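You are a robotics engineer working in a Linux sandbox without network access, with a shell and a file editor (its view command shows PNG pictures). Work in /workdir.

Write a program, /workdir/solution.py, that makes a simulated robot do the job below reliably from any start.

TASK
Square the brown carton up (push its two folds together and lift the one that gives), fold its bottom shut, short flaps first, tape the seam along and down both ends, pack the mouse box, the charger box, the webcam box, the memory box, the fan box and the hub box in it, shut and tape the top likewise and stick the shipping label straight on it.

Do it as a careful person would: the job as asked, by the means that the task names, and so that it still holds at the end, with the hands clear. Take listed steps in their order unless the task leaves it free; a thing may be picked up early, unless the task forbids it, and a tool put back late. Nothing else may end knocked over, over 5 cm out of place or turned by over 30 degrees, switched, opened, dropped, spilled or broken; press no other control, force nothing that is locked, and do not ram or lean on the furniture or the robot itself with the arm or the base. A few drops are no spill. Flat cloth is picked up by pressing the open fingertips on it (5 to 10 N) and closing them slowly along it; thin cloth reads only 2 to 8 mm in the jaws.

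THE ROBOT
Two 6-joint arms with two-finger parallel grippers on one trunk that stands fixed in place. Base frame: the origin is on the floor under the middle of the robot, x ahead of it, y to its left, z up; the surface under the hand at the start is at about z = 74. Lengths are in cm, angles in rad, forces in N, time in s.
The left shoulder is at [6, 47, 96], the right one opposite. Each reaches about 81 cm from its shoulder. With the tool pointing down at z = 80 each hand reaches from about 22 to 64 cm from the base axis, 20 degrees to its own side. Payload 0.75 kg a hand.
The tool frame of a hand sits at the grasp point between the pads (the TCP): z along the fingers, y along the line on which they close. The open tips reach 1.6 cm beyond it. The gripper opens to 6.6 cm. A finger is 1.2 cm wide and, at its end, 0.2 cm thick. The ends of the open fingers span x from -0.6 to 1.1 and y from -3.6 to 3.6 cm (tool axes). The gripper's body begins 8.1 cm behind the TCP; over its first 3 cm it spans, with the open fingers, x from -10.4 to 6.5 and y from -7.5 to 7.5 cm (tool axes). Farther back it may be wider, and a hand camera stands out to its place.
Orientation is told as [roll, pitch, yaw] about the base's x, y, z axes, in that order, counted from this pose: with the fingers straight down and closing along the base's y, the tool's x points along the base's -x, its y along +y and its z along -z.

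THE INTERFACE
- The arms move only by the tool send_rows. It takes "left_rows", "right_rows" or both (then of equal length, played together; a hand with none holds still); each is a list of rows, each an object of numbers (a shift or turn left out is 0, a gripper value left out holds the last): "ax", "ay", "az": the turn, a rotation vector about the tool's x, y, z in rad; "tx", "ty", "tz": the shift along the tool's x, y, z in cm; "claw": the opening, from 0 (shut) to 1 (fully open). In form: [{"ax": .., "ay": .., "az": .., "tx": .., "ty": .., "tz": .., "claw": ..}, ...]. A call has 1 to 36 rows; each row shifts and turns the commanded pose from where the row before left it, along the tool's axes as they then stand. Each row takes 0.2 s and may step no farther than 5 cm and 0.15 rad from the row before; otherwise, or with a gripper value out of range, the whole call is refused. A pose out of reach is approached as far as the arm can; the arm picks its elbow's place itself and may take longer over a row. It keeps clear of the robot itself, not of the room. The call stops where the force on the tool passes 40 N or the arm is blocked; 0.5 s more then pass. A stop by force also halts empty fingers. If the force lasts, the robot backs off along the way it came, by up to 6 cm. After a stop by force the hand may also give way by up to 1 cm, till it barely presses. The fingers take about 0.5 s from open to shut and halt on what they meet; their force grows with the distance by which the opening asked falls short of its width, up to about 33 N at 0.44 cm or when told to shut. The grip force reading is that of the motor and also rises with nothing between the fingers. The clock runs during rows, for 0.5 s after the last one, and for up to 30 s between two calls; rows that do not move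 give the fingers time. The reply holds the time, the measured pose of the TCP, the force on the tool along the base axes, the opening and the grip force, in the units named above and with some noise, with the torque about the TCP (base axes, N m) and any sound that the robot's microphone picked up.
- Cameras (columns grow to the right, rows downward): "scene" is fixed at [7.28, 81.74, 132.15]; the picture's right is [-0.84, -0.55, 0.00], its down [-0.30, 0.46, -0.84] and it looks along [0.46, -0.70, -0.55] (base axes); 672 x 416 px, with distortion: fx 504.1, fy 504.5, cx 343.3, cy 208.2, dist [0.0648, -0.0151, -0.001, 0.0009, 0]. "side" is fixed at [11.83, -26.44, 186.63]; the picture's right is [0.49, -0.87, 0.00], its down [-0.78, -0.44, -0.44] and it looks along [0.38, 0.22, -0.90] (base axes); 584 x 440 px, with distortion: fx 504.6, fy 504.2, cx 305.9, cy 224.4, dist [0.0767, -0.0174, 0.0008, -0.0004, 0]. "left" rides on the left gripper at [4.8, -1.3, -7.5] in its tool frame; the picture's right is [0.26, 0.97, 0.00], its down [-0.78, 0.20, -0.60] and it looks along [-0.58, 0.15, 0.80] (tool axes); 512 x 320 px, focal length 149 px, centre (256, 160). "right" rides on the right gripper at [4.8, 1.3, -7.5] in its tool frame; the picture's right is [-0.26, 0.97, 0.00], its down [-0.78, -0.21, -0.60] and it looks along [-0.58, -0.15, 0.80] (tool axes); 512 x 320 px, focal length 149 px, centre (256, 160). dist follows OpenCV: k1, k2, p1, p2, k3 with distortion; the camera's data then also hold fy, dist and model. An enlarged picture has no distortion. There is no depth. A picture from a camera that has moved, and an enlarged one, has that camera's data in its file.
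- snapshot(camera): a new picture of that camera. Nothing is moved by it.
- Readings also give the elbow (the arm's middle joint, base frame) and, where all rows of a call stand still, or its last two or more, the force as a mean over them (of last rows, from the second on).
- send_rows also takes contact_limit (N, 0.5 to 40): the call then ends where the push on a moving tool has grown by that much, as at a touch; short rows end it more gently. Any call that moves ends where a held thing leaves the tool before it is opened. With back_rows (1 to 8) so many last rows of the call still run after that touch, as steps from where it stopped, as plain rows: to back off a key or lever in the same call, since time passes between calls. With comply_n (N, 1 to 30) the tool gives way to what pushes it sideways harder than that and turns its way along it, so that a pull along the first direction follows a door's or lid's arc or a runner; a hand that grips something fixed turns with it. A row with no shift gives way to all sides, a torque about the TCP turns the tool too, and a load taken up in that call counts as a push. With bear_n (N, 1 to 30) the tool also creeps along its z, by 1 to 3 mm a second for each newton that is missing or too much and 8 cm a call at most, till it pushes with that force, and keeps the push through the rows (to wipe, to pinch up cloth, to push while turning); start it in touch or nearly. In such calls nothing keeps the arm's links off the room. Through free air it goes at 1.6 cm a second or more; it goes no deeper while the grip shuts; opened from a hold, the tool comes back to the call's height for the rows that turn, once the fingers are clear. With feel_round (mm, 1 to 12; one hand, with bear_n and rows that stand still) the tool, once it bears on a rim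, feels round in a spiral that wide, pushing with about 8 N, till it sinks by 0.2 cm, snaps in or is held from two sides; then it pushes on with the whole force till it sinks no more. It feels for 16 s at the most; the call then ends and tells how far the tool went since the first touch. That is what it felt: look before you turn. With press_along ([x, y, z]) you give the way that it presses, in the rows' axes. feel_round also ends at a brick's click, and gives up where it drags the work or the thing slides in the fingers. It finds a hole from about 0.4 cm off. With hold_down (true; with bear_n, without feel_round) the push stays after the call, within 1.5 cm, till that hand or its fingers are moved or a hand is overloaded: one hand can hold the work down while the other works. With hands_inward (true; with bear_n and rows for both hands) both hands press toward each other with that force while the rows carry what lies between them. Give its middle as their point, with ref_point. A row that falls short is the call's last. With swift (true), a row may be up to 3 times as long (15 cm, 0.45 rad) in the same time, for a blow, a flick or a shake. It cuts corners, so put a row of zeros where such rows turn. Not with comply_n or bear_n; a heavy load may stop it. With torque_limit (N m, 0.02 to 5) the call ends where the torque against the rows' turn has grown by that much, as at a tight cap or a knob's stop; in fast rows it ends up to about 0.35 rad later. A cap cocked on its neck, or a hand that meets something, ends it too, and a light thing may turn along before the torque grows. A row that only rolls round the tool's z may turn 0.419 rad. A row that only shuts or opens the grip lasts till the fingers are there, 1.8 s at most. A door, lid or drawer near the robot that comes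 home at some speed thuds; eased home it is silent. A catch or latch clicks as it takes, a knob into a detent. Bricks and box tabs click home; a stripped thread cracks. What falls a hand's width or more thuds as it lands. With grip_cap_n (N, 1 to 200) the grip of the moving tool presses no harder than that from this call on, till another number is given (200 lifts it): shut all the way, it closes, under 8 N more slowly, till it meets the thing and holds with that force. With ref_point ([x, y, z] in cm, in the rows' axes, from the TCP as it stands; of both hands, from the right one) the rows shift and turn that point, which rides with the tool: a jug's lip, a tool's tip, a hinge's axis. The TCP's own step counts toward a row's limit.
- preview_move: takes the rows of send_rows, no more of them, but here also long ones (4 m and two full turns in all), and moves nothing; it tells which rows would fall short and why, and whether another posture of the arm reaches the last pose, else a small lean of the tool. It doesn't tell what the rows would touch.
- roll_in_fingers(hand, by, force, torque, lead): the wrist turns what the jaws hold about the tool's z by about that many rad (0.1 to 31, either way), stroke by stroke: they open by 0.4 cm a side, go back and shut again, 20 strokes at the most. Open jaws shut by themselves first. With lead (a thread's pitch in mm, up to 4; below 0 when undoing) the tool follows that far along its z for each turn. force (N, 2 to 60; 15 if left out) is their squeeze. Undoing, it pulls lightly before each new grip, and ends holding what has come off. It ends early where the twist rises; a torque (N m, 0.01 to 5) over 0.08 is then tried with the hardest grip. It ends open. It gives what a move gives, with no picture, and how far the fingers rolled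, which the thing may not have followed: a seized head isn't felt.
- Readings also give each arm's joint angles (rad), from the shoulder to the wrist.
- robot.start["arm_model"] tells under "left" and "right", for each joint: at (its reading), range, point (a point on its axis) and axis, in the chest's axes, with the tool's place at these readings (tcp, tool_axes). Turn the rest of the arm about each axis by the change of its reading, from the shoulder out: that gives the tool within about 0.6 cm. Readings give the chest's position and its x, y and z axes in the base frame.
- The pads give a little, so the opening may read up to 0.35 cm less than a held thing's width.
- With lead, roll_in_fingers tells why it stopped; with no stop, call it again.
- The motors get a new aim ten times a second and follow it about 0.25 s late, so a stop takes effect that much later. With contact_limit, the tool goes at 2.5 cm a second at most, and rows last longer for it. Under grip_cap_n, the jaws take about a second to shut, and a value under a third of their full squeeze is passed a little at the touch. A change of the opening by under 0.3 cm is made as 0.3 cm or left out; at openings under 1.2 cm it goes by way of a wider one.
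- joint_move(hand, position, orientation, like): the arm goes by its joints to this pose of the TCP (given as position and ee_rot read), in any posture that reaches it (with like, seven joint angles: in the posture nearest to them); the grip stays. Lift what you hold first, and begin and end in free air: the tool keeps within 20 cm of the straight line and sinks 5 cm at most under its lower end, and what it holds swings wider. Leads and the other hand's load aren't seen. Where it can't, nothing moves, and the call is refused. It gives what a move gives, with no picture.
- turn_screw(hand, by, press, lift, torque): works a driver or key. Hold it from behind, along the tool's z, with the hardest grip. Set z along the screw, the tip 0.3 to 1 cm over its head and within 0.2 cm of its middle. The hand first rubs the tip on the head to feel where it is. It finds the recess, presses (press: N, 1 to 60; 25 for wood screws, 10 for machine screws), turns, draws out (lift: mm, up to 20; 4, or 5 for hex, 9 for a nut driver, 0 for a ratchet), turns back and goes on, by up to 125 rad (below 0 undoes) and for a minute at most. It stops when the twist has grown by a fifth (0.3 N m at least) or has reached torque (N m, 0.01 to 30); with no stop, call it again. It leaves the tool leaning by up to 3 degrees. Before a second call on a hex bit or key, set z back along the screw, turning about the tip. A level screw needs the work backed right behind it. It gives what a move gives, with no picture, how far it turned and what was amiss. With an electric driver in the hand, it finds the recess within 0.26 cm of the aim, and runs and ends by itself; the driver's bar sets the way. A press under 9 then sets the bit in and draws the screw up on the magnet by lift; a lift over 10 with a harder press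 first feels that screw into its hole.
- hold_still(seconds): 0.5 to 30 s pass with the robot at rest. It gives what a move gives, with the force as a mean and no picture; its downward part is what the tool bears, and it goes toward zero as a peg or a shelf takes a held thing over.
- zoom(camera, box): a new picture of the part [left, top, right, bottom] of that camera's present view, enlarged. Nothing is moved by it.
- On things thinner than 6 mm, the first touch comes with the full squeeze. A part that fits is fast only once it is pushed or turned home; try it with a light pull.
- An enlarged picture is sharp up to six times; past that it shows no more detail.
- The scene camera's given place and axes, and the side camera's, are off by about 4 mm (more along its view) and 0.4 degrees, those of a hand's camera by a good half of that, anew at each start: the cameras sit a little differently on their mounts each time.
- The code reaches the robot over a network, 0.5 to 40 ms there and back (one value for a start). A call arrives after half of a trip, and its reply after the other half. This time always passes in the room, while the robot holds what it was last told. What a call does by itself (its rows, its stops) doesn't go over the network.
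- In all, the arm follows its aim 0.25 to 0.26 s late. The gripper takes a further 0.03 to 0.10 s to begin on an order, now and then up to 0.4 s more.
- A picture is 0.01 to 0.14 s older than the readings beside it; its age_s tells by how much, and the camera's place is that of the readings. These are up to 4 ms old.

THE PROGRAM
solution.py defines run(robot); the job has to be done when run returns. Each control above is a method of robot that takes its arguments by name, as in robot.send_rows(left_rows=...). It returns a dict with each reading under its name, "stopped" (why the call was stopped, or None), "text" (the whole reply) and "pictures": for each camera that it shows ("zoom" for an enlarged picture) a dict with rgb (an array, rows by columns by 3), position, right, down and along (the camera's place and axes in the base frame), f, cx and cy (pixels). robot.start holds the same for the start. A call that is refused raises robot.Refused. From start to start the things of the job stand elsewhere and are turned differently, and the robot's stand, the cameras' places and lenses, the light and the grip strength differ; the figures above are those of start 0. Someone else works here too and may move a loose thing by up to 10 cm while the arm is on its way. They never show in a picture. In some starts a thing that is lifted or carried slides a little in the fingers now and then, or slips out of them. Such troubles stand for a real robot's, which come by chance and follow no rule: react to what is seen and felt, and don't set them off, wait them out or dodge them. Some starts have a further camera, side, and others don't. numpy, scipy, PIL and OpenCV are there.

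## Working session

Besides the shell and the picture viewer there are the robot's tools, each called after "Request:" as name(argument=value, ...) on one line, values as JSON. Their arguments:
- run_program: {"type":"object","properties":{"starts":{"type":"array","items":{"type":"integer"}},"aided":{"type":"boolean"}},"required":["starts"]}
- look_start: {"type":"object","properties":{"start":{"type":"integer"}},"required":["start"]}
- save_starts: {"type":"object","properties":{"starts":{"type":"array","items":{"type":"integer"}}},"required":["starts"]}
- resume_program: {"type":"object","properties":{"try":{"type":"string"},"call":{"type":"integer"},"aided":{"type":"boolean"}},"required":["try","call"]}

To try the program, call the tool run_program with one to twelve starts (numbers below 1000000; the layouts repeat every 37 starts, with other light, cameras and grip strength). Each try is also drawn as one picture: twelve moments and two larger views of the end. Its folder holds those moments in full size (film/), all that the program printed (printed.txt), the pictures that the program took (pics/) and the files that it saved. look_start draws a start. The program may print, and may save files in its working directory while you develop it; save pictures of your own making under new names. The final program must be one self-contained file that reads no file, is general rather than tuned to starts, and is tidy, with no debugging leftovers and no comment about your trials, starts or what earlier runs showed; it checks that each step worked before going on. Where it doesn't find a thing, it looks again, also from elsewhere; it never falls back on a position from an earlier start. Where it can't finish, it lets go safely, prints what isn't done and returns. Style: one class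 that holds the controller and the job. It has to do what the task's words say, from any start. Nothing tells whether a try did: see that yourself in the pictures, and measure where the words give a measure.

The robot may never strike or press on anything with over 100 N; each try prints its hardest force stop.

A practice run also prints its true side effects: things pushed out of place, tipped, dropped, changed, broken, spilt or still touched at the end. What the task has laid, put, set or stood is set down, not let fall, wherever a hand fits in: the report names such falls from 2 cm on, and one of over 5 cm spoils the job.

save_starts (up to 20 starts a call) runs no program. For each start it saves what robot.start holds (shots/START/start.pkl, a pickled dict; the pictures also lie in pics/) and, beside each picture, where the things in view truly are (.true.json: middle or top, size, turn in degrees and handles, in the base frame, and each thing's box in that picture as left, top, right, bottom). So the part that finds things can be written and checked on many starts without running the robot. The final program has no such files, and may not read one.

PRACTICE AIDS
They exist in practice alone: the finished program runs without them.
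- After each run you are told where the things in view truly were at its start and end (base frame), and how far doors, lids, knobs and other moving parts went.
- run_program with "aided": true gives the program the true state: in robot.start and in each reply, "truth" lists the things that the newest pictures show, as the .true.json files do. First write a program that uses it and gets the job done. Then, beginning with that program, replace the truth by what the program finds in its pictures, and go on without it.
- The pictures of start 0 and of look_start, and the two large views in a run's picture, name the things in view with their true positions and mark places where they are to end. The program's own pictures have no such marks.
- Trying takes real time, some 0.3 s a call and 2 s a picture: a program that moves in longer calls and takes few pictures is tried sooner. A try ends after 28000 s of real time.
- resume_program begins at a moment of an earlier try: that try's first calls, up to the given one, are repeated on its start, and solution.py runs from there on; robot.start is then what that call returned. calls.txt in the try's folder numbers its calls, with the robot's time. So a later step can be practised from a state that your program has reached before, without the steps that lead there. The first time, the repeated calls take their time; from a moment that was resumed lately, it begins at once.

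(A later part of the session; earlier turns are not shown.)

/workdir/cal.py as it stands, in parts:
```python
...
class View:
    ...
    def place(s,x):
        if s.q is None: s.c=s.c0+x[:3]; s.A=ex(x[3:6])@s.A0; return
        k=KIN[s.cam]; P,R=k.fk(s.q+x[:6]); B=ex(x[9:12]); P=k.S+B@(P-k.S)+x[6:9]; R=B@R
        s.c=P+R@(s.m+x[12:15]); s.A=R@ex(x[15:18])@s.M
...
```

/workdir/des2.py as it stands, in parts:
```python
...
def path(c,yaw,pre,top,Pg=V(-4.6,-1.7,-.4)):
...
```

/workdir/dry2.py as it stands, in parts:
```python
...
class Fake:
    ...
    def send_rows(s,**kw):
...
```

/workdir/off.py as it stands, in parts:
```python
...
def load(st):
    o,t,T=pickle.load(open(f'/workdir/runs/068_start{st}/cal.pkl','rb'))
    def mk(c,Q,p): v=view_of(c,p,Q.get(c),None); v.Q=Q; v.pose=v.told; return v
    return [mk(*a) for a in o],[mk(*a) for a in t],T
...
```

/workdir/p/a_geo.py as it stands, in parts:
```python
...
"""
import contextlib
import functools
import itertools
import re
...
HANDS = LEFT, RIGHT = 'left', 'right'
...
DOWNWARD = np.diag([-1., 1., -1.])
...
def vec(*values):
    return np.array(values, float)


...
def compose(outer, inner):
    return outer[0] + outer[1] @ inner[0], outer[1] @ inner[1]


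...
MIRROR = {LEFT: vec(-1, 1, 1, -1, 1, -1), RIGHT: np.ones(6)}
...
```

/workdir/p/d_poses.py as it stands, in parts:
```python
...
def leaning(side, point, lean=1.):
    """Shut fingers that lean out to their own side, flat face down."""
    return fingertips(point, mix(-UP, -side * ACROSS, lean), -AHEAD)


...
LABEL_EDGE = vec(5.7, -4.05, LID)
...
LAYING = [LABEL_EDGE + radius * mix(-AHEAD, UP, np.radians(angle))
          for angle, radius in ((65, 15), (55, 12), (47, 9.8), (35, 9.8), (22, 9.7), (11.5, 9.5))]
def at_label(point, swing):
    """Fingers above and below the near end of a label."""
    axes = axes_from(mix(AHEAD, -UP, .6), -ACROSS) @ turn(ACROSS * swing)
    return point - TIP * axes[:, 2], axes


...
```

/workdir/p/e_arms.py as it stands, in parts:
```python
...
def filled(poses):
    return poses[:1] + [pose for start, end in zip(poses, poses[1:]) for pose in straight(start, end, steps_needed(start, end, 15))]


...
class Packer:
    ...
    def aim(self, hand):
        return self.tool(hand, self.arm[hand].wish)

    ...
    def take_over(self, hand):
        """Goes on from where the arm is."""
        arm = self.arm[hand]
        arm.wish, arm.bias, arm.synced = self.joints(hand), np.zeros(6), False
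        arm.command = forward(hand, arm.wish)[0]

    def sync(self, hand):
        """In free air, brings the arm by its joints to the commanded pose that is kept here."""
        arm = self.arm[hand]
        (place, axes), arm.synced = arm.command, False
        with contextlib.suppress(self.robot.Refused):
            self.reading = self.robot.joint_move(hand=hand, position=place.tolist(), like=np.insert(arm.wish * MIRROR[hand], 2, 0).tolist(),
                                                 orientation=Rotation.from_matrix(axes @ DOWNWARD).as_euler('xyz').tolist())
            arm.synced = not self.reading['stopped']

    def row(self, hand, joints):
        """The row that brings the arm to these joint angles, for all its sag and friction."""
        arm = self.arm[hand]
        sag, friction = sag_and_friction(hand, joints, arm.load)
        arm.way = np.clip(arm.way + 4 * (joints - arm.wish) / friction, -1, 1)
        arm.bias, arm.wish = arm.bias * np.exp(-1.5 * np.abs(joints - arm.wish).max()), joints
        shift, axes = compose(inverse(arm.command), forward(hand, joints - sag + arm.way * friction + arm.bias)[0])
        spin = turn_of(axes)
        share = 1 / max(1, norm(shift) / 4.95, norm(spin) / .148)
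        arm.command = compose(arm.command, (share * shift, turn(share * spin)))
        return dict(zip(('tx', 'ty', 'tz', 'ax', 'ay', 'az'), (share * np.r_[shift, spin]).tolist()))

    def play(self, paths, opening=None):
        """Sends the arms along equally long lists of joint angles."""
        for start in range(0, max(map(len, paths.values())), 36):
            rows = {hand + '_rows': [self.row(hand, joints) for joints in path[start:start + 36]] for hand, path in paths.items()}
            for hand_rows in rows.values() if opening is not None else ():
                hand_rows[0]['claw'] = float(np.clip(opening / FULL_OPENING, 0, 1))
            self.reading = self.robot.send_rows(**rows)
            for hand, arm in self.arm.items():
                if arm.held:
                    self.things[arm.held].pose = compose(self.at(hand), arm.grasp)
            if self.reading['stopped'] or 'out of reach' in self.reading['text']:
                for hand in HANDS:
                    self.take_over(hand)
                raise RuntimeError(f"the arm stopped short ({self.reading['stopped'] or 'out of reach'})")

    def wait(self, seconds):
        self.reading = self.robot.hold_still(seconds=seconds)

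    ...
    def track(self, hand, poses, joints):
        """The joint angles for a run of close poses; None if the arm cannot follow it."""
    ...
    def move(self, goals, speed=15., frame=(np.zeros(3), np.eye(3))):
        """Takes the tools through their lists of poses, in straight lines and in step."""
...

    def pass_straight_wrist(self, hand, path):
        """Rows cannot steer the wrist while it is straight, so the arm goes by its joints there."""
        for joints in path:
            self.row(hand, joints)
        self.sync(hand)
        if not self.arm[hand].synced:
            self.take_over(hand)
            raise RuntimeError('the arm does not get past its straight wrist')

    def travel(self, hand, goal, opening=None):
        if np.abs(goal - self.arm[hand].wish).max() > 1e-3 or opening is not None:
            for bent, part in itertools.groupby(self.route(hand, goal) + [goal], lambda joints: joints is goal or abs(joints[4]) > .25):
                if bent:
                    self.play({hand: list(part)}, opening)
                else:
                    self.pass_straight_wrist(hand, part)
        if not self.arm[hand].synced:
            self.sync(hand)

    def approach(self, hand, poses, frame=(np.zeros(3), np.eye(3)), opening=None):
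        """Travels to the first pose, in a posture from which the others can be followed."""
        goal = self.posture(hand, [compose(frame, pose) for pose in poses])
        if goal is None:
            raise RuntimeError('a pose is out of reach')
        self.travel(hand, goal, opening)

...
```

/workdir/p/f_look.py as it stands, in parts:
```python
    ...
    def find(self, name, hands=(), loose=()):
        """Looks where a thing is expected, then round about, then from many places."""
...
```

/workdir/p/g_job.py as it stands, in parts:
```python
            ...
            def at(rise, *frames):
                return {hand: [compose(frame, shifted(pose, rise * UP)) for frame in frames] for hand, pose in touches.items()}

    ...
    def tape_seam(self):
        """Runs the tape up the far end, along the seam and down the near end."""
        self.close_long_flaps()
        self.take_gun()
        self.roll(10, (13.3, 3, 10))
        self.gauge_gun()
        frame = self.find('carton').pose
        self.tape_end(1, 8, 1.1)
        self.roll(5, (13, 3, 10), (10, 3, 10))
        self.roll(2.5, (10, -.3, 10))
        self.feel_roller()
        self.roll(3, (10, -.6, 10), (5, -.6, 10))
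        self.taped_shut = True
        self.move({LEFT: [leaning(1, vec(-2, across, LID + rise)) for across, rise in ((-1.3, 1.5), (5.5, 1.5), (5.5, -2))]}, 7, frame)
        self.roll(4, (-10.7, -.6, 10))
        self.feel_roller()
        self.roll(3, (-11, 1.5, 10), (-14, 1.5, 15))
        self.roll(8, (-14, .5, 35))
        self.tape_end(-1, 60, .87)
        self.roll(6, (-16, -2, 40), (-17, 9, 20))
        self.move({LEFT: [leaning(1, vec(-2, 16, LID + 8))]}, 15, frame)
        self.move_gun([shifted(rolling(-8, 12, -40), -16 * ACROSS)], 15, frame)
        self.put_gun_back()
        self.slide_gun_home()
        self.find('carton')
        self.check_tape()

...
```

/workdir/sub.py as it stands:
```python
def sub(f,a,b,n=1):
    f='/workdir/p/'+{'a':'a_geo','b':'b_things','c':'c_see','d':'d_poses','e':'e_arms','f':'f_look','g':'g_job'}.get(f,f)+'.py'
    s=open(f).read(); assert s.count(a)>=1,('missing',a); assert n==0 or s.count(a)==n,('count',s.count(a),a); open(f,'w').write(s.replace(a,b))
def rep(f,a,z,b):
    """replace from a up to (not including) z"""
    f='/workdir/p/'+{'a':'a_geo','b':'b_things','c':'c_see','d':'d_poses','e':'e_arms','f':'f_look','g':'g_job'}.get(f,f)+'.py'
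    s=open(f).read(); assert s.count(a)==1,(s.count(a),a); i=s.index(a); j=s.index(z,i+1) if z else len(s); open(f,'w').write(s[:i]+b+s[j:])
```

Request:
resume_program(try="093_start27", call=731)

```text
start 27: the program ran to its end; ended at 1109 s after 21 calls; force stops 0; side effects: parcel label is still touched; picture: runs/094_start27/film.png
truly, at the start (base frame, cm): mouse box middle [43.1, 37.3, 75.9], turned -93.0 degrees; brown carton inside top [43.8, 14.4, 82.3], turned -78.0 degrees; charger box middle [50.4, 46.7, 75.7], turned 59.0 degrees; webcam box middle [46.0, 56.5, 76.3], turned 66.0 degrees; memory box middle [67.8, 45.5, 75.0], turned 128.0 degrees; fan box middle [59.8, 35.7, 75.2], turned 112.0 degrees; hub box middle [65.3, 21.3, 75.2], turned -141.0 degrees; shipping label middle [54.1, -37.0, 81.5], turned -103.0 degrees; brown carton back bottom flap middle [42.7, -2.3, 75.1], turned to 0.0 degrees (shut 90.0, open 0.0); brown carton front bottom flap middle [39.3, 13.4, 74.2], turned to 0.0 degrees (shut 90.0, open 0.0); brown carton right bottom flap middle [43.8, -5.1, 74.5], turned to -0.0 degrees (shut 90.0, open 0.0); brown carton left bottom flap middle [39.0, 16.4, 74.8], turned to 0.0 degrees (shut 90.0, open 0.0); brown carton back wall middle [51.6, -0.3, 75.1], turned to 178.0 degrees (shut 90.0, open 0.0); brown carton right wall middle [52.3, -3.2, 74.5], turned to 2.0 degrees (shut 90.0, open 0.0); brown carton left wall middle [47.5, 18.3, 74.8], turned to 2.0 degrees (shut 90.0, open 0.0); brown carton back top flap middle [60.6, 1.7, 75.1], turned to 0.0 degrees (shut 90.0, open 0.0)
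truly, at the end (base frame, cm): brown carton middle [38.1, -12.9, 79.2], turned -180.0 degrees; mouse box middle [38.1, -7.6, 76.2], turned 0.0 degrees; brown carton inside top [38.1, -4.7, 74.8], turned -180.0 degrees; charger box middle [38.0, -7.1, 79.8], turned -180.0 degrees; webcam box middle [38.1, 0.3, 77.0], turned -88.0 degrees; memory box middle [31.5, -6.1, 75.7], turned -179.0 degrees; fan box middle [44.9, -8.8, 75.9], turned -179.0 degrees; hub box middle [43.7, -1.7, 75.9], turned -5.0 degrees; shipping label middle [49.1, -28.5, 85.6], turned -98.0 degrees; red tape gun middle [53.0, -22.2, 76.9], turned 8.0 degrees; label feeder middle [56.6, -37.6, 77.7], turned -103.0 degrees; brown carton front top flap middle [38.1, -8.8, 84.3], turned to 90.1 degrees (shut 90.0, open 0.0); brown carton left top flap middle [45.2, -4.7, 83.9], turned to 90.0 degrees (shut 90.0, open 0.0); brown carton left wall middle [49.2, -4.6, 79.2], turned to 89.7 degrees (shut 90.0, open 0.0); brown carton front bottom flap middle [38.1, -8.8, 74.2], turned to 90.0 degrees (shut 90.0, open 0.0); brown carton left bottom flap middle [45.2, -4.7, 74.5], turned to 89.7 degrees (shut 90.0, open 0.0)
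truly, parts that move: brown carton back bottom flap turns from 90 (shut) to 0 (open) degrees: 0 at the start, -2.9 to 90.3 on the way, 90 at the end; brown carton front bottom flap turns from 90 (shut) to 0 (open) degrees: 0 at the start, -1 to 90.3 on the way, 90 at the end; brown carton right bottom flap turns from 90 (shut) to 0 (open) degrees: -0 at the start, -0 to 142 on the way, 89.7 at the end; brown carton left bottom flap turns from 90 (shut) to 0 (open) degrees: 0 at the start, 0 to 143.1 on the way, 89.7 at the end; brown carton back wall turns from 90 (shut) to 0 (open) degrees: 178 at the start, 45 to 178 on the way, 90.3 at the end; brown carton right wall turns from 90 (shut) to 0 (open) degrees: 2 at the start, 2 to 135 on the way, 89.7 at the end; brown carton left wall turns from 90 (shut) to 0 (open) degrees: 2 at the start, 2 to 97.6 on the way, 89.7 at the end; brown carton back top flap turns from 90 (shut) to 0 (open) degrees: 0 at the start, -151.5 to 90.3 on the way, 90.3 at the end
```

```bash
cd /workdir && grep -v REFUSED runs/094_start27/log.txt; grep REFUSED runs/094_start27/log.txt | sort | uniq -c
```

```text
q0 [ 0.32  0.11  2.21 -1.84 -0.28  0.54]
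to [ 0.84  0.02  2.22 -2.81  0.21  1.74] refused [ 38.94 -12.28  98.23] [-1.06 -0.41  2.11]
to [ 0.89  0.02  2.23 -2.91  0.26  1.86] refused [ 37.16 -10.4   98.79] [-1.1  -0.44  2.18]
to [ 0.68  0.05  2.22 -2.51  0.06  1.37] refused [ 42.44 -18.45  94.27] [-0.88 -0.32  1.95]
to [ 0.31  0.    2.21 -1.82  0.28  0.52] OK [ 0.31  0.04  2.21 -1.84  0.27  0.53] [ 51.67 -37.99  97.75] [-1.02 -0.08  1.51]
to [ 0.32  0.11  2.21 -1.84 -0.28  0.54] OK [ 0.32  0.1   2.21 -1.82 -0.27  0.52] [ 46.36 -28.1   90.76] [-0.71 -0.37  1.88]
to [ 0.31  0.    2.21 -1.82  0.6   0.52] refused [ 52.11 -43.7  100.5 ] [-1.18  0.05  1.27]
to [ 0.31  0.    2.21 -1.5   0.23  0.52] OK [ 0.31  0.04  2.21 -1.47  0.22  0.49] [ 50.66 -37.46  96.25] [-0.89 -0.33  1.34]
to [ 0.32  0.11  2.21 -1.84 -0.28  0.54] OK [ 0.31  0.1   2.21 -1.82 -0.27  0.52] [ 46.36 -28.1   90.76] [-0.71 -0.37  1.88]
to [ 0.31  0.    2.21 -1.82 -0.6   0.52] OK [ 0.31  0.04  2.21 -1.82 -0.59  0.51] [ 42.28 -23.9   96.04] [-0.77 -0.57  2.13]
to [ 0.32  0.11  2.21 -1.84 -0.28  0.54] OK [ 0.31  0.1   2.21 -1.83 -0.29  0.53] [ 46.36 -28.1   90.76] [-0.71 -0.37  1.88]
to [ 0.31  0.    2.21 -1.82 -0.28  0.52] OK [ 0.31  0.04  2.21 -1.83 -0.28  0.53] [ 46.86 -28.29  95.56] [-0.83 -0.37  1.91]
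to [ 0.32  0.11  2.21 -1.84 -0.28  0.54] OK [ 0.31  0.1   2.21 -1.81 -0.28  0.5 ] [ 46.36 -28.1   90.76] [-0.71 -0.37  1.88]
to [ 0.31  0.    2.21 -1.    0.28  0.52] refused [ 48.99 -38.1   94.26] [-0.59 -0.59  0.86]
to [ 0.31  0.    2.21 -0.3   0.28  0.52] refused [ 46.77 -35.65  92.42] [ 0.1  -0.66  0.02]
to [ 0.31  0.    2.21 -0.3  -0.28  0.52] OK [ 0.31  0.04  2.21 -0.3  -0.27  0.52] [ 51.77 -30.63 100.89] [ 0.59 -1.12 -0.24]
to [ 0.32  0.11  2.21 -1.84 -0.28  0.54] OK [ 0.32  0.11  2.21 -1.86 -0.28  0.55] [ 46.36 -28.1   90.76] [-0.71 -0.37  1.88]
to [ 0.31  0.    2.21 -2.5   0.5   0.52] refused [ 54.1  -37.61 103.8 ] [-1.32  0.52  1.71]
to [ 0.31  0.    2.21 -2.5   0.2   0.52] OK [ 0.31  0.04  2.21 -2.52  0.19  0.55] [ 52.09 -34.73  98.98] [-1.05  0.42  1.98]
to [ 0.32  0.11  2.21 -1.84 -0.28  0.54] OK [ 0.31  0.1   2.21 -1.83 -0.28  0.52] [ 46.36 -28.1   90.76] [-0.71 -0.37  1.88]
to [-0.3  -0.4   1.95  0.    1.6   0.  ] refused [ 28.57 -53.98 106.61] [ 0.    0.01 -0.3 ]
stopped as asked
END call 741 t 1109 real 419
      8   REFUSED joint_move it found no way there; nothing moved
```

```bash
cd /workdir && cat > /tmp/e1.py <<'E'
from sub import *
sub('g','''        frame = self.find('carton').pose
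        lay = [at_label(point, self.swing) for point in LAYING]
        hold = [leaning(1, LABEL_EDGE + vec(-2.5, 1, rise), .7) for rise in (7, 2, -.8)]
        self.approach(RIGHT, lay, frame)
        self.move({RIGHT: lay[1:2]}, 10, frame)
''','''        frame = self.find('carton').pose
        lay = [at_label(point, self.swing) for point in LAYING]
        hold = [leaning(1, LABEL_EDGE + vec(-2.5, 1, rise), .7) for rise in (7, 2, -.8)]
        if not self.track(RIGHT, filled([self.aim(RIGHT)] + [compose(frame, pose) for pose in lay]), self.arm[RIGHT].wish):
            self.approach(RIGHT, lay, frame)
        self.move({RIGHT: lay[:2]}, 10, frame)
''')
rep('e','    def pass_straight_wrist','    def travel','''    def pass_straight_wrist(self, hand, path):
        """Rows steer the wrist badly while it is straight, so the arm goes by its joints there if it can."""
        before = copy.copy(self.arm[hand])
        for joints in path:
            self.row(hand, joints)
        self.sync(hand)
        if not self.arm[hand].synced and not self.reading['stopped']:
            self.arm[hand] = before
            self.play({hand: path})
        if self.reading['stopped'] or np.abs(self.joints(hand) - path[-1]).max() > .5:
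            self.take_over(hand)
            raise RuntimeError('the arm does not get past its straight wrist')

''')
sub('e','''                    self.pass_straight_wrist(hand, part)''','''                    self.pass_straight_wrist(hand, list(part))''')
sub('a','import contextlib\n','import contextlib\nimport copy\n')
E
python3 /tmp/e1.py && cat sub.py && sed -n '/def pass_straight_wrist/,/def approach/p' p/e_arms.py; cat dryall
```

```text
def sub(f,a,b,n=1):
    f='/workdir/p/'+{'a':'a_geo','b':'b_things','c':'c_see','d':'d_poses','e':'e_arms','f':'f_look','g':'g_job'}.get(f,f)+'.py'
    s=open(f).read(); assert s.count(a)>=1,('missing',a); assert n==0 or s.count(a)==n,('count',s.count(a),a); open(f,'w').write(s.replace(a,b))
def rep(f,a,z,b):
    """replace from a up to (not including) z"""
    f='/workdir/p/'+{'a':'a_geo','b':'b_things','c':'c_see','d':'d_poses','e':'e_arms','f':'f_look','g':'g_job'}.get(f,f)+'.py'
    s=open(f).read(); assert s.count(a)==1,(s.count(a),a); i=s.index(a); j=s.index(z,i+1) if z else len(s); open(f,'w').write(s[:i]+b+s[j:])
    def pass_straight_wrist(self, hand, path):
        """Rows steer the wrist badly while it is straight, so the arm goes by its joints there if it can."""
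        before = copy.copy(self.arm[hand])
        for joints in path:
            self.row(hand, joints)
        self.sync(hand)
        if not self.arm[hand].synced and not self.reading['stopped']:
            self.arm[hand] = before
            self.play({hand: path})
        if self.reading['stopped'] or np.abs(self.joints(hand) - path[-1]).max() > .5:
            self.take_over(hand)
            raise RuntimeError('the arm does not get past its straight wrist')

    def travel(self, hand, goal, opening=None):
        if np.abs(goal - self.arm[hand].wish).max() > 1e-3 or opening is not None:
            for bent, part in itertools.groupby(self.route(hand, goal) + [goal], lambda joints: joints is goal or abs(joints[4]) > .25):
                if bent:
                    self.play({hand: list(part)}, opening)
                else:
                    self.pass_straight_wrist(hand, list(part))
        if not self.arm[hand].synced:
            self.sync(hand)

    def approach(self, hand, poses, frame=(np.zeros(3), np.eye(3)), opening=None):
#!/bin/bash
(python3 dry2.py $(seq 0 2 36) > /tmp/a.txt &  python3 dry2.py $(seq 1 2 36) > /tmp/b.txt; wait); sort -n /tmp/a.txt /tmp/b.txt | sed -E 's/calls [0-9]+ rows [0-9]+ [0-9]+s//' | grep -vE '^[0-9]+ ok y0 [0-9]+ *$' | cut -c1-250
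```

```bash
cd /workdir && cat > /tmp/e1.py <<'E'
from sub import *
rep('e','    def sync(self','    def row(self','''    def heed(self, reading):
        """Takes in the reply to a move."""
        self.reading = reading
        for hand, arm in self.arm.items():
            if arm.held:
                self.things[arm.held].pose = compose(self.at(hand), arm.grasp)
        if reading['stopped'] or 'out of reach' in reading['text']:
            for hand in HANDS:
                self.take_over(hand)
            raise RuntimeError(f"the arm stopped short ({reading['stopped'] or 'out of reach'})")

    def sync(self, hand):
        """In free air, brings the arm by its joints to the commanded pose that is kept here."""
        arm = self.arm[hand]
        (place, axes), arm.synced = arm.command, False
        with contextlib.suppress(self.robot.Refused):
            self.heed(self.robot.joint_move(hand=hand, position=place.tolist(), like=np.insert(arm.wish * MIRROR[hand], 2, 0).tolist(),
                                            orientation=Rotation.from_matrix(axes @ DOWNWARD).as_euler('xyz').tolist()))
            arm.synced = True

''')
rep('e','            self.reading = self.robot.send_rows(**rows)','    def wait(self','''            self.heed(self.robot.send_rows(**rows))

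''')
rep('e','        if not self.arm[hand].synced and not self.reading','    def travel','''        if not self.arm[hand].synced:
            self.arm[hand] = before
            self.play({hand: path})
            if np.abs(self.joints(hand) - path[-1]).max() > .5:
                self.take_over(hand)
                raise RuntimeError('the arm does not get past its straight wrist')

''')
E
python3 /tmp/e1.py; grep -h joint_move runs/09[0-3]*/calls.txt | cut -d' ' -f4- | sort | uniq -c; grep -h STOPPED runs/09[0-3]*/log.txt | cut -d' ' -f5- | cut -c1-60| sort | uniq -c;  grep -h "out of reach" runs/09[0-3]*/log.txt | cut -c1-150 | head; ./build run=093_start27 from=18
```

```text
    183 joint_move
      1 stopped in row 10 (left hand): the held thing left the tool;
      4 stopped in row 12 (right hand): the force on the tool passed
      3 stopped in row 3 (left hand): the held thing left the tool; 
      2 stopped in row 7 (right hand): the force on the tool passed 
      1 stopped in row 8 (right hand): the force on the tool passed 
ERROR 1 93 RuntimeError('a pose is out of reach') ['make_room:1381', 'move_box:1372', 'take_box:1331', 'close_in:1180', 'hover:1171', 'approach:1073']
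ERROR 9 425 RuntimeError('a pose is out of reach') ['pack:1398', 'take_box:1331', 'close_in:1181', 'move:991']
resume 093_start27 call 728
```

Request:
resume_program(try="093_start27", call=728)

```text
start 27: the program ran to its end; ended at 1146 s after 28 calls; force stops 0; side effects: none; picture: runs/095_start27/film.png
truly, at the start (base frame, cm): mouse box middle [43.1, 37.3, 75.9], turned -93.0 degrees; brown carton inside top [43.8, 14.4, 82.3], turned -78.0 degrees; charger box middle [50.4, 46.7, 75.7], turned 59.0 degrees; webcam box middle [46.0, 56.5, 76.3], turned 66.0 degrees; memory box middle [67.8, 45.5, 75.0], turned 128.0 degrees; fan box middle [59.8, 35.7, 75.2], turned 112.0 degrees; hub box middle [65.3, 21.3, 75.2], turned -141.0 degrees; shipping label middle [54.1, -37.0, 81.5], turned -103.0 degrees; brown carton back bottom flap middle [42.7, -2.3, 75.1], turned to 0.0 degrees (shut 90.0, open 0.0); brown carton front bottom flap middle [39.3, 13.4, 74.2], turned to 0.0 degrees (shut 90.0, open 0.0); brown carton right bottom flap middle [43.8, -5.1, 74.5], turned to -0.0 degrees (shut 90.0, open 0.0); brown carton left bottom flap middle [39.0, 16.4, 74.8], turned to 0.0 degrees (shut 90.0, open 0.0); brown carton back wall middle [51.6, -0.3, 75.1], turned to 178.0 degrees (shut 90.0, open 0.0); brown carton right wall middle [52.3, -3.2, 74.5], turned to 2.0 degrees (shut 90.0, open 0.0); brown carton left wall middle [47.5, 18.3, 74.8], turned to 2.0 degrees (shut 90.0, open 0.0); brown carton back top flap middle [60.6, 1.7, 75.1], turned to 0.0 degrees (shut 90.0, open 0.0)
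truly, at the end (base frame, cm): brown carton middle [38.1, -12.9, 79.2], turned -180.0 degrees; mouse box middle [38.1, -7.6, 76.2], turned 0.0 degrees; brown carton inside top [38.1, -4.7, 74.8], turned -180.0 degrees; charger box middle [38.0, -7.1, 79.8], turned -180.0 degrees; webcam box middle [38.1, 0.3, 77.0], turned -88.0 degrees; memory box middle [31.5, -6.1, 75.7], turned -180.0 degrees; fan box middle [44.9, -8.8, 75.9], turned -179.0 degrees; hub box middle [43.7, -1.7, 75.9], turned -5.0 degrees; shipping label middle [38.6, -9.1, 84.5], turned -91.0 degrees; label feeder middle [56.6, -37.6, 77.7], turned -103.0 degrees
truly, parts that move: brown carton back bottom flap turns from 90 (shut) to 0 (open) degrees: 0 at the start, -2.9 to 90.3 on the way, 90 at the end; brown carton front bottom flap turns from 90 (shut) to 0 (open) degrees: 0 at the start, -1 to 90.3 on the way, 90 at the end; brown carton right bottom flap turns from 90 (shut) to 0 (open) degrees: -0 at the start, -0 to 142 on the way, 89.7 at the end; brown carton left bottom flap turns from 90 (shut) to 0 (open) degrees: 0 at the start, 0 to 143.1 on the way, 89.7 at the end; brown carton back wall turns from 90 (shut) to 0 (open) degrees: 178 at the start, 45 to 178 on the way, 90.3 at the end; brown carton right wall turns from 90 (shut) to 0 (open) degrees: 2 at the start, 2 to 135 on the way, 89.7 at the end; brown carton left wall turns from 90 (shut) to 0 (open) degrees: 2 at the start, 2 to 97.6 on the way, 89.7 at the end; brown carton back top flap turns from 90 (shut) to 0 (open) degrees: 0 at the start, -151.5 to 90.3 on the way, 90.2 at the end
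```

View /workdir/runs/095_start27/film.png

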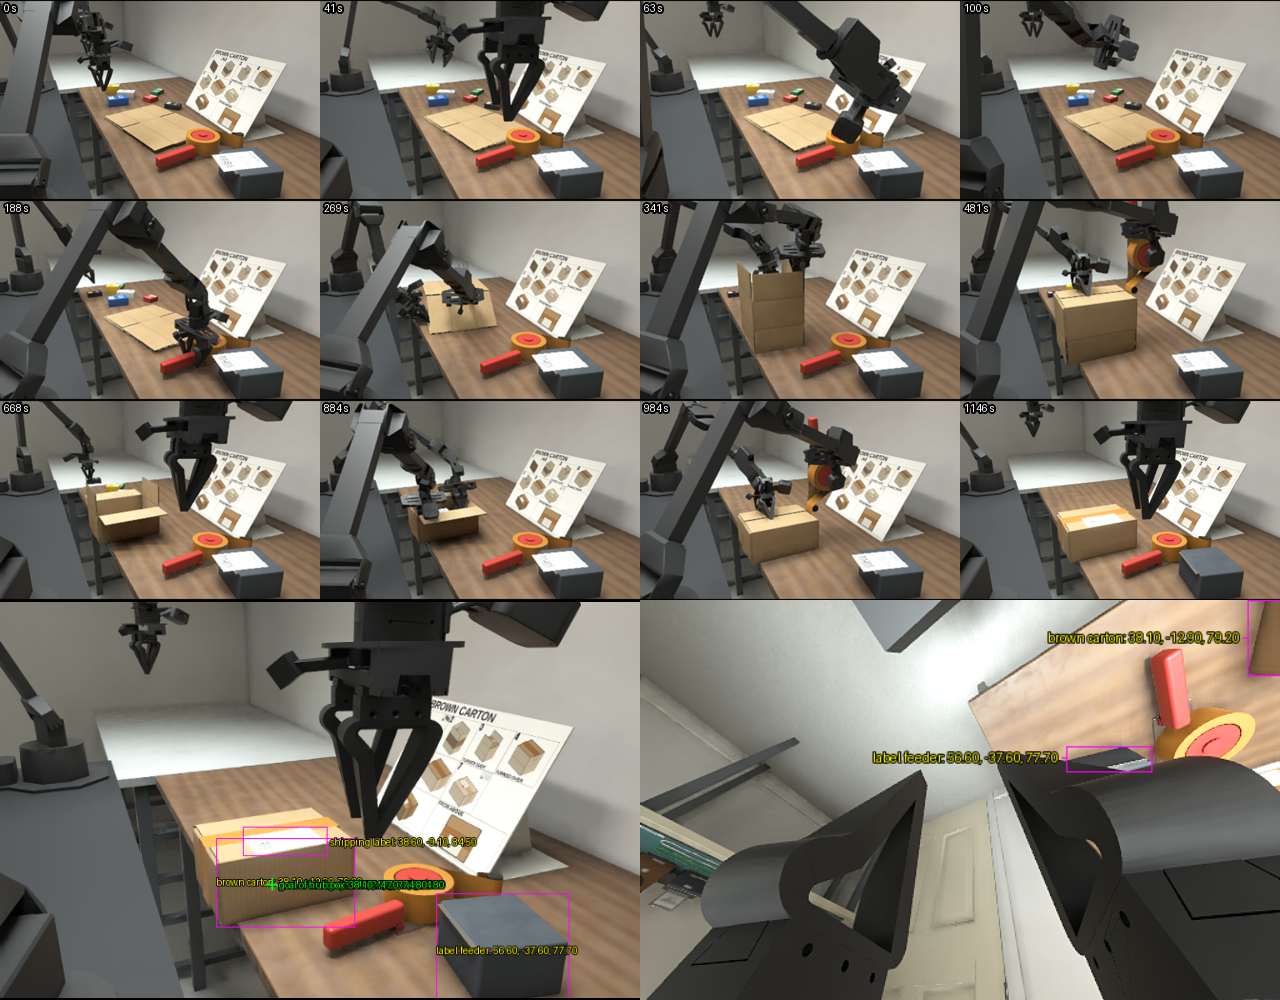

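```bash
cd /workdir && cat runs/095_start27/log.txt | cut -c1-170 | head -20; ./sl 093_start25 2 v | cut -c1-200 | head -40; echo; ./sl 092_start25 2 v | cut -c1-200 | grep -B3 -A2 STOPPED; ./dryall
```

```text
STEP 18 lay it on the carton  call 728 t 0 real 346
   730 spot carton crate [38.18 -4.57 79.2 ] yaw 0.2 [-0. 90. 90. 91. 90.] q0.76 c0.46 moved 0.0 |   | lay_label:1920
    . 731 t1092 r [35.9 -9.6 95. ] lag[-0.1  0.1 -0.1] F[-0. -0.  3.] w0.04 lay_label:1925
    . 732 t1093 r [36.  -9.8 94.8] lag[-0.1 -0.1 -0.3] F[ 2.  4. -1.] w0.04 settle:977 lay_label:1926
    . 733 t1094 r [36.1 -9.7 94.9] lag[ 0.   0.1 -0.1] F[-1.  1. -4.] w0.04 settle:977 lay_label:1926
    . 734 t1097 r [33.6 -9.8 87.1] lag[ 0.  -0.1 -0. ] F[ 2. -1.  4.] w0.00 lay_label:1927
    . 735 t1102 l [41.3 -6.5 92.9] lag[-0.1  0.1  0.2] F[-6.  8.  0.] w0.00 travel:1084 approach:1095 lay_label:1928
    . 736 t1104 l [41.3 -6.7 85.8] lag[-0.1 -0.2  0.8] F[-0.  2.  8.] w0.00 lay_label:1929
    . 737 t1106 r [33.5 -9.9 86.9] lag[-0.1 -0.2 -0.2] F[1. 1. 3.] w1.33 grip:949 lay_label:1930
    . 738 t1109 r [28.5 -9.6 94.9] lag[-0.1  0.2 -0.2] F[-0.  2. -6.] w1.33 lay_label:1931
    . 739 t1111 l [41.1 -6.6 92.6] lag[-0.3 -0.  -0.2] F[ 0.  0. -4.] w0.00 lay_label:1932
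    . 740 t1115 l [ 28.8  54.1 106.7] lag[-0.1  0.1 -0. ] F[5. 0. 2.] w0.00 travel:1084 park:1099 lay_label:1933
STEP 19 press it down  call 740 t 1115 real 358
    . 741 t1116 r [28.5 -6.6 94.4] lag[ 0.1 -0.1  0.1] F[-3. -4.  1.] w4.02 travel:1084 approach:1095 hover:1194
    . 743 t1121 r [42.6 -8.6 91.2] lag[0.2 0.  0.2] F[-4. -6. -0.] w4.02 travel:1084 approach:1095 hover:1194
   746 spot carton crate [38.18 -4.63 79.2 ] yaw 0.0 [-0. 90. 90. 91. 90.] q0.79 c0.54 moved 0.1 |   | hover:1195 press_label:1938
    . 747 t1123 r [42.5 -8.7 87.1] lag[0.1 0.  0.1] F[1. 0. 2.] w4.02 press_label:1939
    . 750 t1140 r [32.3 -8.6 86.6] lag[-0.1  0.1 -0.3] F[ 0.  1. -5.] w4.02 press_label:1940
    . 751 t1141 r [32.5 -8.6 92.6] lag[ 0.1  0.1 -0.4] F[ 0.  0. -4.] w4.02 press_label:1941
    . 752 t1145 r [ 28.4 -54.1 106.1] lag[-0.1  0.2 -0.4] F[5. 0. 2.] w4.02 travel:1084 park:1099 press_label:1942
STEP 2 square the carton up call 138 t 211 real 227
 . 139 t215 l [45.7 2.8 81.8] lag[-0.2 -0.2 0.1] F[-9. 9. 0.] w3.02 travel:1075 approach:1086 hover:1185
 . 140 t219 r [34.7 -18.8 81.7] lag[-0.1 -0.1 0.] F[-4. -4. 1.] w3.00 travel:1075 approach:1086 hover:1185
 144 spot carton lying [47.78 -0.97 74.] yaw -126.8 [88. 0. 0. 0. 0.] q0.70 c0.64 moved 0.1 | err [0.08 0.13 -0.2] -0.8 bab=0 bat=0 baw=178 frb=0 frt=0 leb=0 let=0 lew=2 rib=-0 | hover:1186 drag_carto
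 . 145 t220 l [45.6 3. 78.4] lag[-0.3 -0.2 0.2] F[3. -2. 2.] w3.02 r [34.5 -18.6 78.2] lag[-0.1 -0. 0.] F[2. 2. 2.] w3.00 drag_carton:1486 break_open:1496 square_up:1533
 . 146 t222 l [45.8 2.9 76.9] lag[-0.1 -0.2 0.9] F[3. -2. 16.] w3.04 r [34.5 -18.5 76.8] lag[-0.1 0.1 0.8] F[-6. -6. 22.] w2.88 drag_carton:1487 break_open:1496 square_up:1533
 . 147 t227 l [41.4 11.9 77.] lag[0.7 0.1 1.1] F[6. -2. 6.] w3.04 r [40.4 -12. 76.9] lag[-0.1 0.6 0.9] F[-5. -1. 9.] w2.96 drag_carton:1488 break_open:1496 square_up:1533
 . 148 t229 l [40.8 11.9 81.7] lag[0. 0.1 -0.] F[-0. 0. -4.] w3.02 r [40.2 -12.8 81.6] lag[-0.2 -0.1 -0.1] F[-2. -1. -4.] w3.00 drag_carton:1489 break_open:1496 square_up:1533
 152 spot carton lying [44.87 9.16 74.] yaw -101.7 [88. 0. 0. 0. 0.] q0.75 c0.73 moved 0.6 | err [0.07 0.16 -0.2] -0.7 bab=0 bat=0 baw=178 frb=0 leb=0 lew=2 rib=0 | drag_carton:1491 break_open:1496 sq
 . 153 t234 l [47.6 21.9 82.6] lag[0.1 0. 0.1] F[8. -4. -2.] w6.60 travel:1075 approach:1086 hover:1185
 . 154 t240 r [39. -19.6 82.4] lag[0. -0. 0.1] F[6. 3. -3.] w6.60 travel:1075 approach:1086 hover:1185
 158 spot carton lying [45.01 9.14 74.] yaw -101.4 [88. 0. 0. 0. 0.] q0.73 c0.72 moved 0.1 | err [0.21 0.14 -0.2] -0.4 bab=0 bat=0 baw=178 leb=0 let=0 lew=2 rib=0 rit=0 riw=2 | hover:1186 break_open:1
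 . 159 t242 l [47.7 22.1 76.7] lag[0.1 0.1 0.2] F[-1. 0. 2.] w6.60 r [39.3 -19.7 76.5] lag[0.1 -0.1 0.1] F[-4. -2. 3.] w6.60 break_open:1499 square_up:1533
 . 160 t243 l [47.4 22. 76.4] lag[-0.2 0.1 -0.1] F[-6. 3. 1.] w6.60 r [39.4 -19.4 76.4] lag[0.2 0.2 0.] F[1. -0. 2.] w6.60 settle:972 break_open:1500 square_up:1533
 . 161 t244 r [39.1 -19.8 76.2] lag[-0.1 -0.2 -0.2] F[2. 2. -4.] w6.60 settle:972 break_open:1500 square_up:1533
 . 162 t245 l [47.5 21.9 76.2] lag[-0.1 -0.1 -0.3] F[7. -1. -3.] w6.60 r [39.2 -19.7 76.3] lag[0. -0.1 -0.1] F[3. 2. -4.] w6.60 settle:972 break_open:1500 square_up:1533
 STOPPED 163 stopped in row 8 (right hand): the force on the tool passed its limit at 40 N (the readings are from after the stop); the commanded pose is now the measured one
 . 163 t247 l [47.6 21.6 75.9] lag[0. 0. 0.] F[-0. -1. -0.] w6.60 r [39.9 -18. 75.9] lag[0. 0. 0.] F[-3. -1. 5.] w6.60 break_open:1501 square_up:1533
ERROR 2 163 RuntimeError('the arm stopped short (stopped in row 8 (right hand): the force on the tool passed its limit at 40 N (the readings are from after the stop); the commanded pose is now the mea
RECOVER 163
 . 164 t248 l [47.9 21.6 75.9] lag[0.2 -0. 0.] F[0. 1. -1.] w6.60 grip:944 release:952 free_hand:1978
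 . 165 t250 l [48.2 23.4 81.5] lag[0.3 0.1 0.9] F[8. -3. -3.] w6.60 back_off:1964 free_hand:1979 recover:1986
 . 166 t252 l [48.5 25. 90.1] lag[0.2 0.1 0.8] F[0. 0. -4.] w6.60 back_off:1964 free_hand:1979 recover:1986
 . 167 t253 r [40. -17.9 76.] lag[0.1 0.1 0.1] F[-2. -3. -0.] w6.60 grip:944 release:952 free_hand:1978
 . 168 t255 r [39.7 -20.5 80.8] lag[0.3 0. 0.6] F[4. 4. -3.] w6.60 back_off:1964 free_hand:1979 recover:1986
 . 169 t257 r [38.9 -23. 89.1] lag[0.1 0.1 0.7] F[-1. 0. -4.] w6.60 back_off:1964 free_hand:1979 recover:1986
 . 170 t262 l [28.3 55. 107.2] lag[-0.3 0.3 0.4] F[5. 1. 3.] w6.60 travel:1075 park:1090 recover:1987
 . 172 t267 r [28. -54.1 107.1] lag[-0.5 -0.3 0.4] F[-0. 0. -4.] w6.60 travel:1075 park:1090 recover:1987
 175 spot carton lying [45.06 9.6 74.] yaw -102.0 [88. 1. 0. -1. 0.] q0.81 c0.77 moved 0.5 | err [0.06 0.1 -0.2] -0.0 bab=0 bat=0 baw=178 frt=0 rib=0 | recover:1989 recover:2120 <genexpr>:2004
STEP 2 square the carton up call 175 t 268 real 263
 . 176 t275 l [48. 22.3 82.5] lag[0.2 -0.1 0.] F[-6. 3. -0.] w6.60 travel:1075 approach:1086 hover:1185
 . 177 t280 r [39.1 -19. 82.4] lag[0.1 0.1 0.1] F[2. 2. 3.] w6.60 travel:1075 approach:1086 hover:1185
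 181 spot carton lying [45.13 9.59 74.] yaw -101.8 [88. 1. 0. -1. 0.] q0.75 c0.74 moved 0.1 | err [0.13 0.09 -0.2] 0.2 bat=0 baw=178 frb=0 frt=0 leb=0 let=0 lew=2 rib=0 rit=0 riw=2 | hover:1186 break_
 . 182 t282 l [47.8 22.3 76.6] lag[-0. -0.1 0.1] F[1. 0. 2.] w6.60 r [39.4 -19.1 76.5] lag[0.2 0. 0.1] F[-5. -2. 4.] w6.60 break_open:1499 square_up:1533
 . 183 t283 r [39.2 -19. 76.3] lag[0.1 0.1 -0.1] F[3. 2. 2.] w6.60 settle:972 break_open:1500 square_up:1533
 . 184 t286 l [47.9 21.6 75.9] lag[0.4 0.5 0.] F[-6. 11. 7.] w6.60 r [40.1 -17.4 75.9] lag[0.4 -0.7 0.1] F[-6. -14. 10.] w6.60 break_open:1501 square_up:1533
 . 185 t289 r [40.5 -16.3 79.3] lag[0.4 -1.9 -1.] F[1. -19. 2.] w6.60 break_open:1503 square_up:1533
 . 186 t294 l [48.1 22.4 77.] lag[0.6 1. -0.2] F[3. 5. 1.] w6.60 r [42.7 -4.7 90.8] lag[0.6 0.1 2.] F[-4. -8. 16.] w6.60 break_open:1505 square_up:1533
 . 187 t294 l [47.8 21.7 77.] lag[0.2 0.4 -0.2] F[1. 0. 0.] w6.60 r [42.2 -4.5 89.3] lag[0.1 0.2 0.4] F[-2. -2. 1.] w6.60 break_open:1508 square_up:1533
 . 189 t302 r [40.1 -15.1 80.5] lag[0.1 -0.2 -0.] F[2. -0. 2.] w6.60 break_open:1510 square_up:1533

 160 spot carton lying [45.14 9.03 74.] yaw -101.3 [88. 0. 0. 0. 0.] q0.75 c0.64 moved 0.2 | err [0.14 0.13 -0.2] -0.3 bab=0 bat=0 baw=178 leb=0 let=0 lew=2 rib=0 riw=2 | hover:1172 break_open:1486 sq
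 . 161 t241 l [47.8 21.8 76.6] lag[0.1 -0. 0.1] F[-1. 0. 2.] w6.60 r [39.6 -19.8 76.5] lag[0.2 -0.1 0.1] F[-4. -3. 4.] w6.60 break_open:1488 square_up:1522
 . 162 t242 r [39.5 -19.6 76.3] lag[0.1 0.1 -0.1] F[4. 2. -4.] w6.60 settle:960 break_open:1489 square_up:1522
 STOPPED 163 stopped in row 7 (right hand): the force on the tool passed its limit at 40 N (the readings are from after the stop); the commanded pose is now the measured one
 . 163 t243 l [47.7 21.3 75.8] lag[0. 0. 0.] F[-1. -1. 0.] w6.60 r [39.7 -19.3 76.] lag[0. 0. 0.] F[-1. -1. 5.] w6.60 break_open:1490 square_up:1522
ERROR 2 163 RuntimeError('the arm stopped short (stopped in row 7 (right hand): the force on the tool passed its limit at 40 N (the readings are from after the stop); the commanded pose is now the mea
--
 181 spot carton lying [45.13 8.99 74.] yaw -101.4 [88. 2. 0. -2. 2.] q0.74 c0.66 moved 0.1 | err [0.13 0.09 -0.2] -0.4 bab=0 bat=0 baw=178 frb=0 frt=0 leb=0 let=0 lew=2 rib=0 rit=0 riw=2 | hover:1172
 . 182 t279 l [47.6 21.8 76.5] lag[-0.1 0.1 -0.] F[1. 0. 2.] w6.60 r [39.4 -19.9 76.6] lag[0.1 -0.1 0.2] F[-4. -1. 3.] w6.60 break_open:1488 square_up:1522
 . 183 t280 r [39.3 -19.7 76.3] lag[-0. 0.1 -0.1] F[-4. -4. 4.] w6.60 settle:960 break_open:1489 square_up:1522
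 STOPPED 184 stopped in row 7 (right hand): the force on the tool passed its limit at 40 N (the readings are from after the stop); the commanded pose is now the measured one
 . 184 t282 l [47.7 21.5 75.9] lag[0. 0. 0.] F[-2. 3. 6.] w6.60 r [39.7 -19.2 76.] lag[0. 0. 0.] F[0. -0. 1.] w6.60 break_open:1490 square_up:1522
ERROR 2 184 RuntimeError('the arm stopped short (stopped in row 7 (right hand): the force on the tool passed its limit at 40 N (the readings are from after the stop); the commanded pose is now the mea
9 ok y0 19  take_gun/r/gun-feeder:0.2@1770 put_gun_back/r/gun-feeder:0.2@1787
15 ok y0 10  set_box_down/l/fan:0.5@1379
19 ok y0 21  set_box_down/l/q5:0.3@1377 break_open/l/webcam:-0.0@1516
27 ok y0 15  break_open/l/mouse:0.4@1516
28 ok y0 17  bend_past_square/l/plat:0.5@1536
29 ok y0 15  lay_label/l/arm:0.2@1928
30 ok y0 21  take_gun/r/gun-feeder:0.1@1770 put_gun_back/r/gun-feeder:0.1@1787
36 ok y0 9  peel_label/r/gun:-0.2@1909
```

```bash
cd /workdir && python3 - <<'E'
import pickle,glob
L=[]
for f in glob.glob('shots/*/start.pkl'):
    d=pickle.load(open(f,'rb')); L.append((int(f.split('/')[1]),'side' in d['pictures']))
print('no side:',sorted(n for n,s in L if not s)); print(len(L))
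E
cat p/f_look.py
```

```text
no side: []
63
    # ------------------------------------------------------------ looking

    def picture(self, camera, box):
        joints = self.joints(camera) if camera in HANDS else None
        hidden = np.vstack([PLATFORM] + [grown(self.arm_solids(hand), .3) for hand in HANDS])
        view = view_of(camera, self.robot.zoom(camera=camera, box=box)['pictures']['zoom'], joints, hidden)
        view.pose = camera_pose(view, self.error[camera])
        view.wood = wood_in(view, grown(self.solids(), 1), self.wood[camera])
        return view

    def look(self, point, radius, hands=(), fixed=True):
        """Enlarged pictures of what is round the point, from these hands and from the fixed cameras."""
        views = []
        for camera, picture in self.cameras.items():
            if camera in hands or fixed and camera not in HANDS:
                eye, axes = compose(self.at(camera), self.mount[camera]) if camera in HANDS else self.mount[camera]
                local, size = (point - eye) @ axes, vec(*picture['rgb'].shape[1::-1])
                scale = picture['f'] / max(local[2], 1)
                middle, half = local[:2] * scale + (picture['cx'], picture['cy']), radius * scale * vec(1.3, 1)
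                low, high = np.clip([middle - half, middle + half], 0, size)
                if local[2] > 1 and (high - low).min() > 12:
                    views.append(self.picture(camera, np.r_[low, high].astype(int).tolist()))
        return views

    def look_around(self):
        """Pictures of the whole table, from the fixed cameras and from many postures of the free hands."""
        free = [hand for hand in HANDS if not self.arm[hand].held]
        self.park(*free)
        views = [view for point in ((48, 38, 76), (62, 3, 82), (48, -36, 76)) for view in self.look(vec(*point), 24)]
        for hand in free:
            for joints in CALIBRATION_POSTURES * MIRROR[hand]:
                if gap_between(hand_points(self.tool(hand, joints), FULL_OPENING), self.solids()) > 4:
                    self.travel(hand, joints)
                    self.wait(.5)
                    views.append(self.picture(hand, [76, 0, 436, 225]))
            self.park(hand)
        return views

    def peer(self, hand, eyes, point, radius):
        """Pictures of the point from the first of these places that the hand's camera can reach; none if there is no such place."""
        obstacles = self.obstacles(hand)
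        for eye, roll in itertools.product(eyes, np.radians((0, 30, -30, 60, -60, 90, -90, 120, -120, 150, -150, 180))):
            axes = axes_from(point - eye, np.cross(point - eye, UP)) @ turn(UP * roll) @ turn(-.35 * AHEAD)
            pose = compose((eye, axes), inverse(self.mount[hand]))
            joints = backward(hand, pose, self.error[hand], margin=.1)
            if joints is not None and gap_between(hand_points(pose, FULL_OPENING), obstacles) > 2:
                self.travel(hand, joints, FULL_OPENING)
                return self.look(point, radius, [hand], fixed=False)
        return []

    def spot(self, name, item, views, half=None, loose=(), slack=0.):
        """The thing as the views show it, near its place or in a field round that; None if they do not."""
        axes = np.abs(item.pose[1].T)
        freedom = np.r_[axes @ ON_TABLE[:3], axes @ ON_TABLE[3:], [.1 * (i in loose) for i in range(len(item.angles))]]
        match = best_match(item, views, self.solids(name), freedom, half)
        return match if match and match.rating + slack > (.8 if name == 'carton' else .97) else None

    def find(self, name, hands=(), loose=()):
        """Looks where a thing is expected, then round about, then from many places."""
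        item = self.things[name]
        ends = corners(solids_of(item)).reshape(-1, 3)
        middle, radius = ends.mean(0), norm(np.ptp(ends, axis=0)) * .45 + 3
        match = (self.spot(name, item, self.look(middle, radius, hands), None, loose)
                 or self.spot(name, item, self.look(middle, radius + 12, hands), (13, 13), loose)
                 or self.spot(name, item, self.look_around(), (35, 60), loose))
        if not match:
            raise RuntimeError(f'the {name} is not to be seen')
        self.things[name] = thing(match.kind, match.pose[0], 0, match.angles, match.pose[1])
        for hand, arm in self.arm.items():
            if arm.held == name:
                self.hold(hand, name, arm.load)
        return self.things[name]

    def find_fallen(self, name, hand):
        """Looks for a thing that has slipped out of the hand: on the table, or on or in the carton."""
        place, axes = self.things[name].pose
        rest = TABLE + (BOXES[name][2] / 2 if name in BOXES else REST_HEIGHT[name])
        guesses = [thing(name, at_height(place, rest + height), heading(axes[:, 0])) for height in (0, .9, 3.2, 4.5)]
        self.things[name], carton = guesses[0], solids_of(self.things['carton'])
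        views = self.look(guesses[0].pose[0], 20, [hand], fixed=False)
        self.park(hand)
        views += self.look(guesses[0].pose[0], 20)
        matches = [match for match in (self.spot(name, guess, views, (14, 14)) for guess in guesses) if match
                   and (match.pose[0][2] < rest + .5) == (gap_between(at_height(match.pose[0], TABLE + .4)[None], carton) > .5)]
        if matches:
            place, axes = max(matches, key=lambda match: match.rating).pose
            self.things[name] = thing(name, place, axes=axes)

    def hover(self, name, runs, opening=None):
        """Brings the hands to the first of their poses at a thing, and makes sure that it is there."""
        for _ in range(4):
            before = self.things[name].pose
            for hand, poses in runs.items():
                self.approach(hand, poses, before, opening)
            after = self.find(name, list(runs)).pose
            if apart(before, after) < 2:
                return after
        raise RuntimeError(f'the {name} does not stay in place')

    def close_in(self, hand, name, grasp, opening, height):
        """Brings the open fingers close above their place on a thing, and makes sure that it is still there."""
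        for _ in range(3):
            frame = self.hover(name, {hand: [shifted(grasp, (height + 4) * UP), grasp]}, opening)
            self.move({hand: [shifted(grasp, height * UP)]}, 10, frame)
            self.settle(hand)
            if apart(frame, self.find(name, [hand]).pose) < .6:
                return frame
        raise RuntimeError(f'the {name} does not stay in place')

    def gauge(self, hand, freedom):
        """Looks how the held thing sits in the fingers."""
        arm = self.arm[hand]
        item = self.things[arm.held]
        radius = norm(np.ptp(corners(solids_of(item)).reshape(-1, 3), axis=0)) / 2 + 3
        match = fit(item, self.look(item.pose[0], radius, [hand]), self.solids(arm.held), freedom, (2., 1., .5))
        if match.quality > .5:
            item.pose = match.pose
            self.hold(hand, arm.held, arm.load)

    def learn_table(self, views, solids):
        """Learns the colour that the wood has in each camera, and where it gives way to the white table on the left."""
        for camera in self.cameras:
            self.wood[camera] = np.median(np.vstack([255 * WOOD] + [table_colours(view, solids) for view in views if view.camera == camera]), 0)
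        for view in views:
            view.wood = wood_in(view, solids, self.wood[view.camera])
        images = [balanced(view)[1] for view in views]
        for strip in grid(vec(50, 58, TABLE), 18, 16, 1):
            self.wood_end = strip[0, 1]
            saturation = np.concatenate([sample(image, project(view, strip)[None])[0][in_sight(view, strip, solids)]
                                         for view, image in zip(views, images)])
            if np.sum(saturation < .16) > .7 * len(saturation):
                break

    def survey(self):
        """Calibrates arms and cameras against each other, and finds the things."""
        for hand in HANDS:
            self.sync(hand)
        self.things = {}
        views = self.look_around()
        rays = matched_rays(views)
        if adjust(views, self.error, rays, (.08, .04, .02, .01, .005, .003)) < 100:
            raise RuntimeError('the cameras share too little to be calibrated')

        def locate(name, guess, half):
            match = self.spot(name, guess, views, half, slack=.2)
            if not match:
                raise RuntimeError(f'the {name} is not to be seen')
            self.things[name] = match

        flat = thing('lying', (40, 8, TABLE), -SQUARE, (np.radians(88), 0, 0, 0, 0))
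        self.learn_table(views, grown(solids_of(flat), 4))
        locate('carton', flat, (22, 25))
        self.learn_table(views, grown(self.solids(), 1))
        locate('gun', thing('gun', (44, -32, TABLE + REST_HEIGHT['gun'])), (20, 28))
        locate('feeder', thing('feeder', (52, -46, TABLE + REST_HEIGHT['feeder'])), (26, 24))
        for name in 'mouse', 'webcam', 'memory', 'fan', 'charger', 'hub':
            locate(name, thing(name, (52, self.wood_end / 2 - 14, TABLE + BOXES[name][2] / 2)), (24, self.wood_end / 2 + 10))
        for _ in range(2):
            adjust(views, self.error, rays, (.003, .002), list(self.things.values()))
            for name, item in self.things.items():
                self.things[name] = fit(item, views, self.solids(name), np.r_[ON_TABLE, 0 * item.angles], (.6, .4))
        self.things = {name: thing(item.kind, item.pose[0], 0, item.angles, item.pose[1]) for name, item in self.things.items()}
        self.lay_out_work()
```

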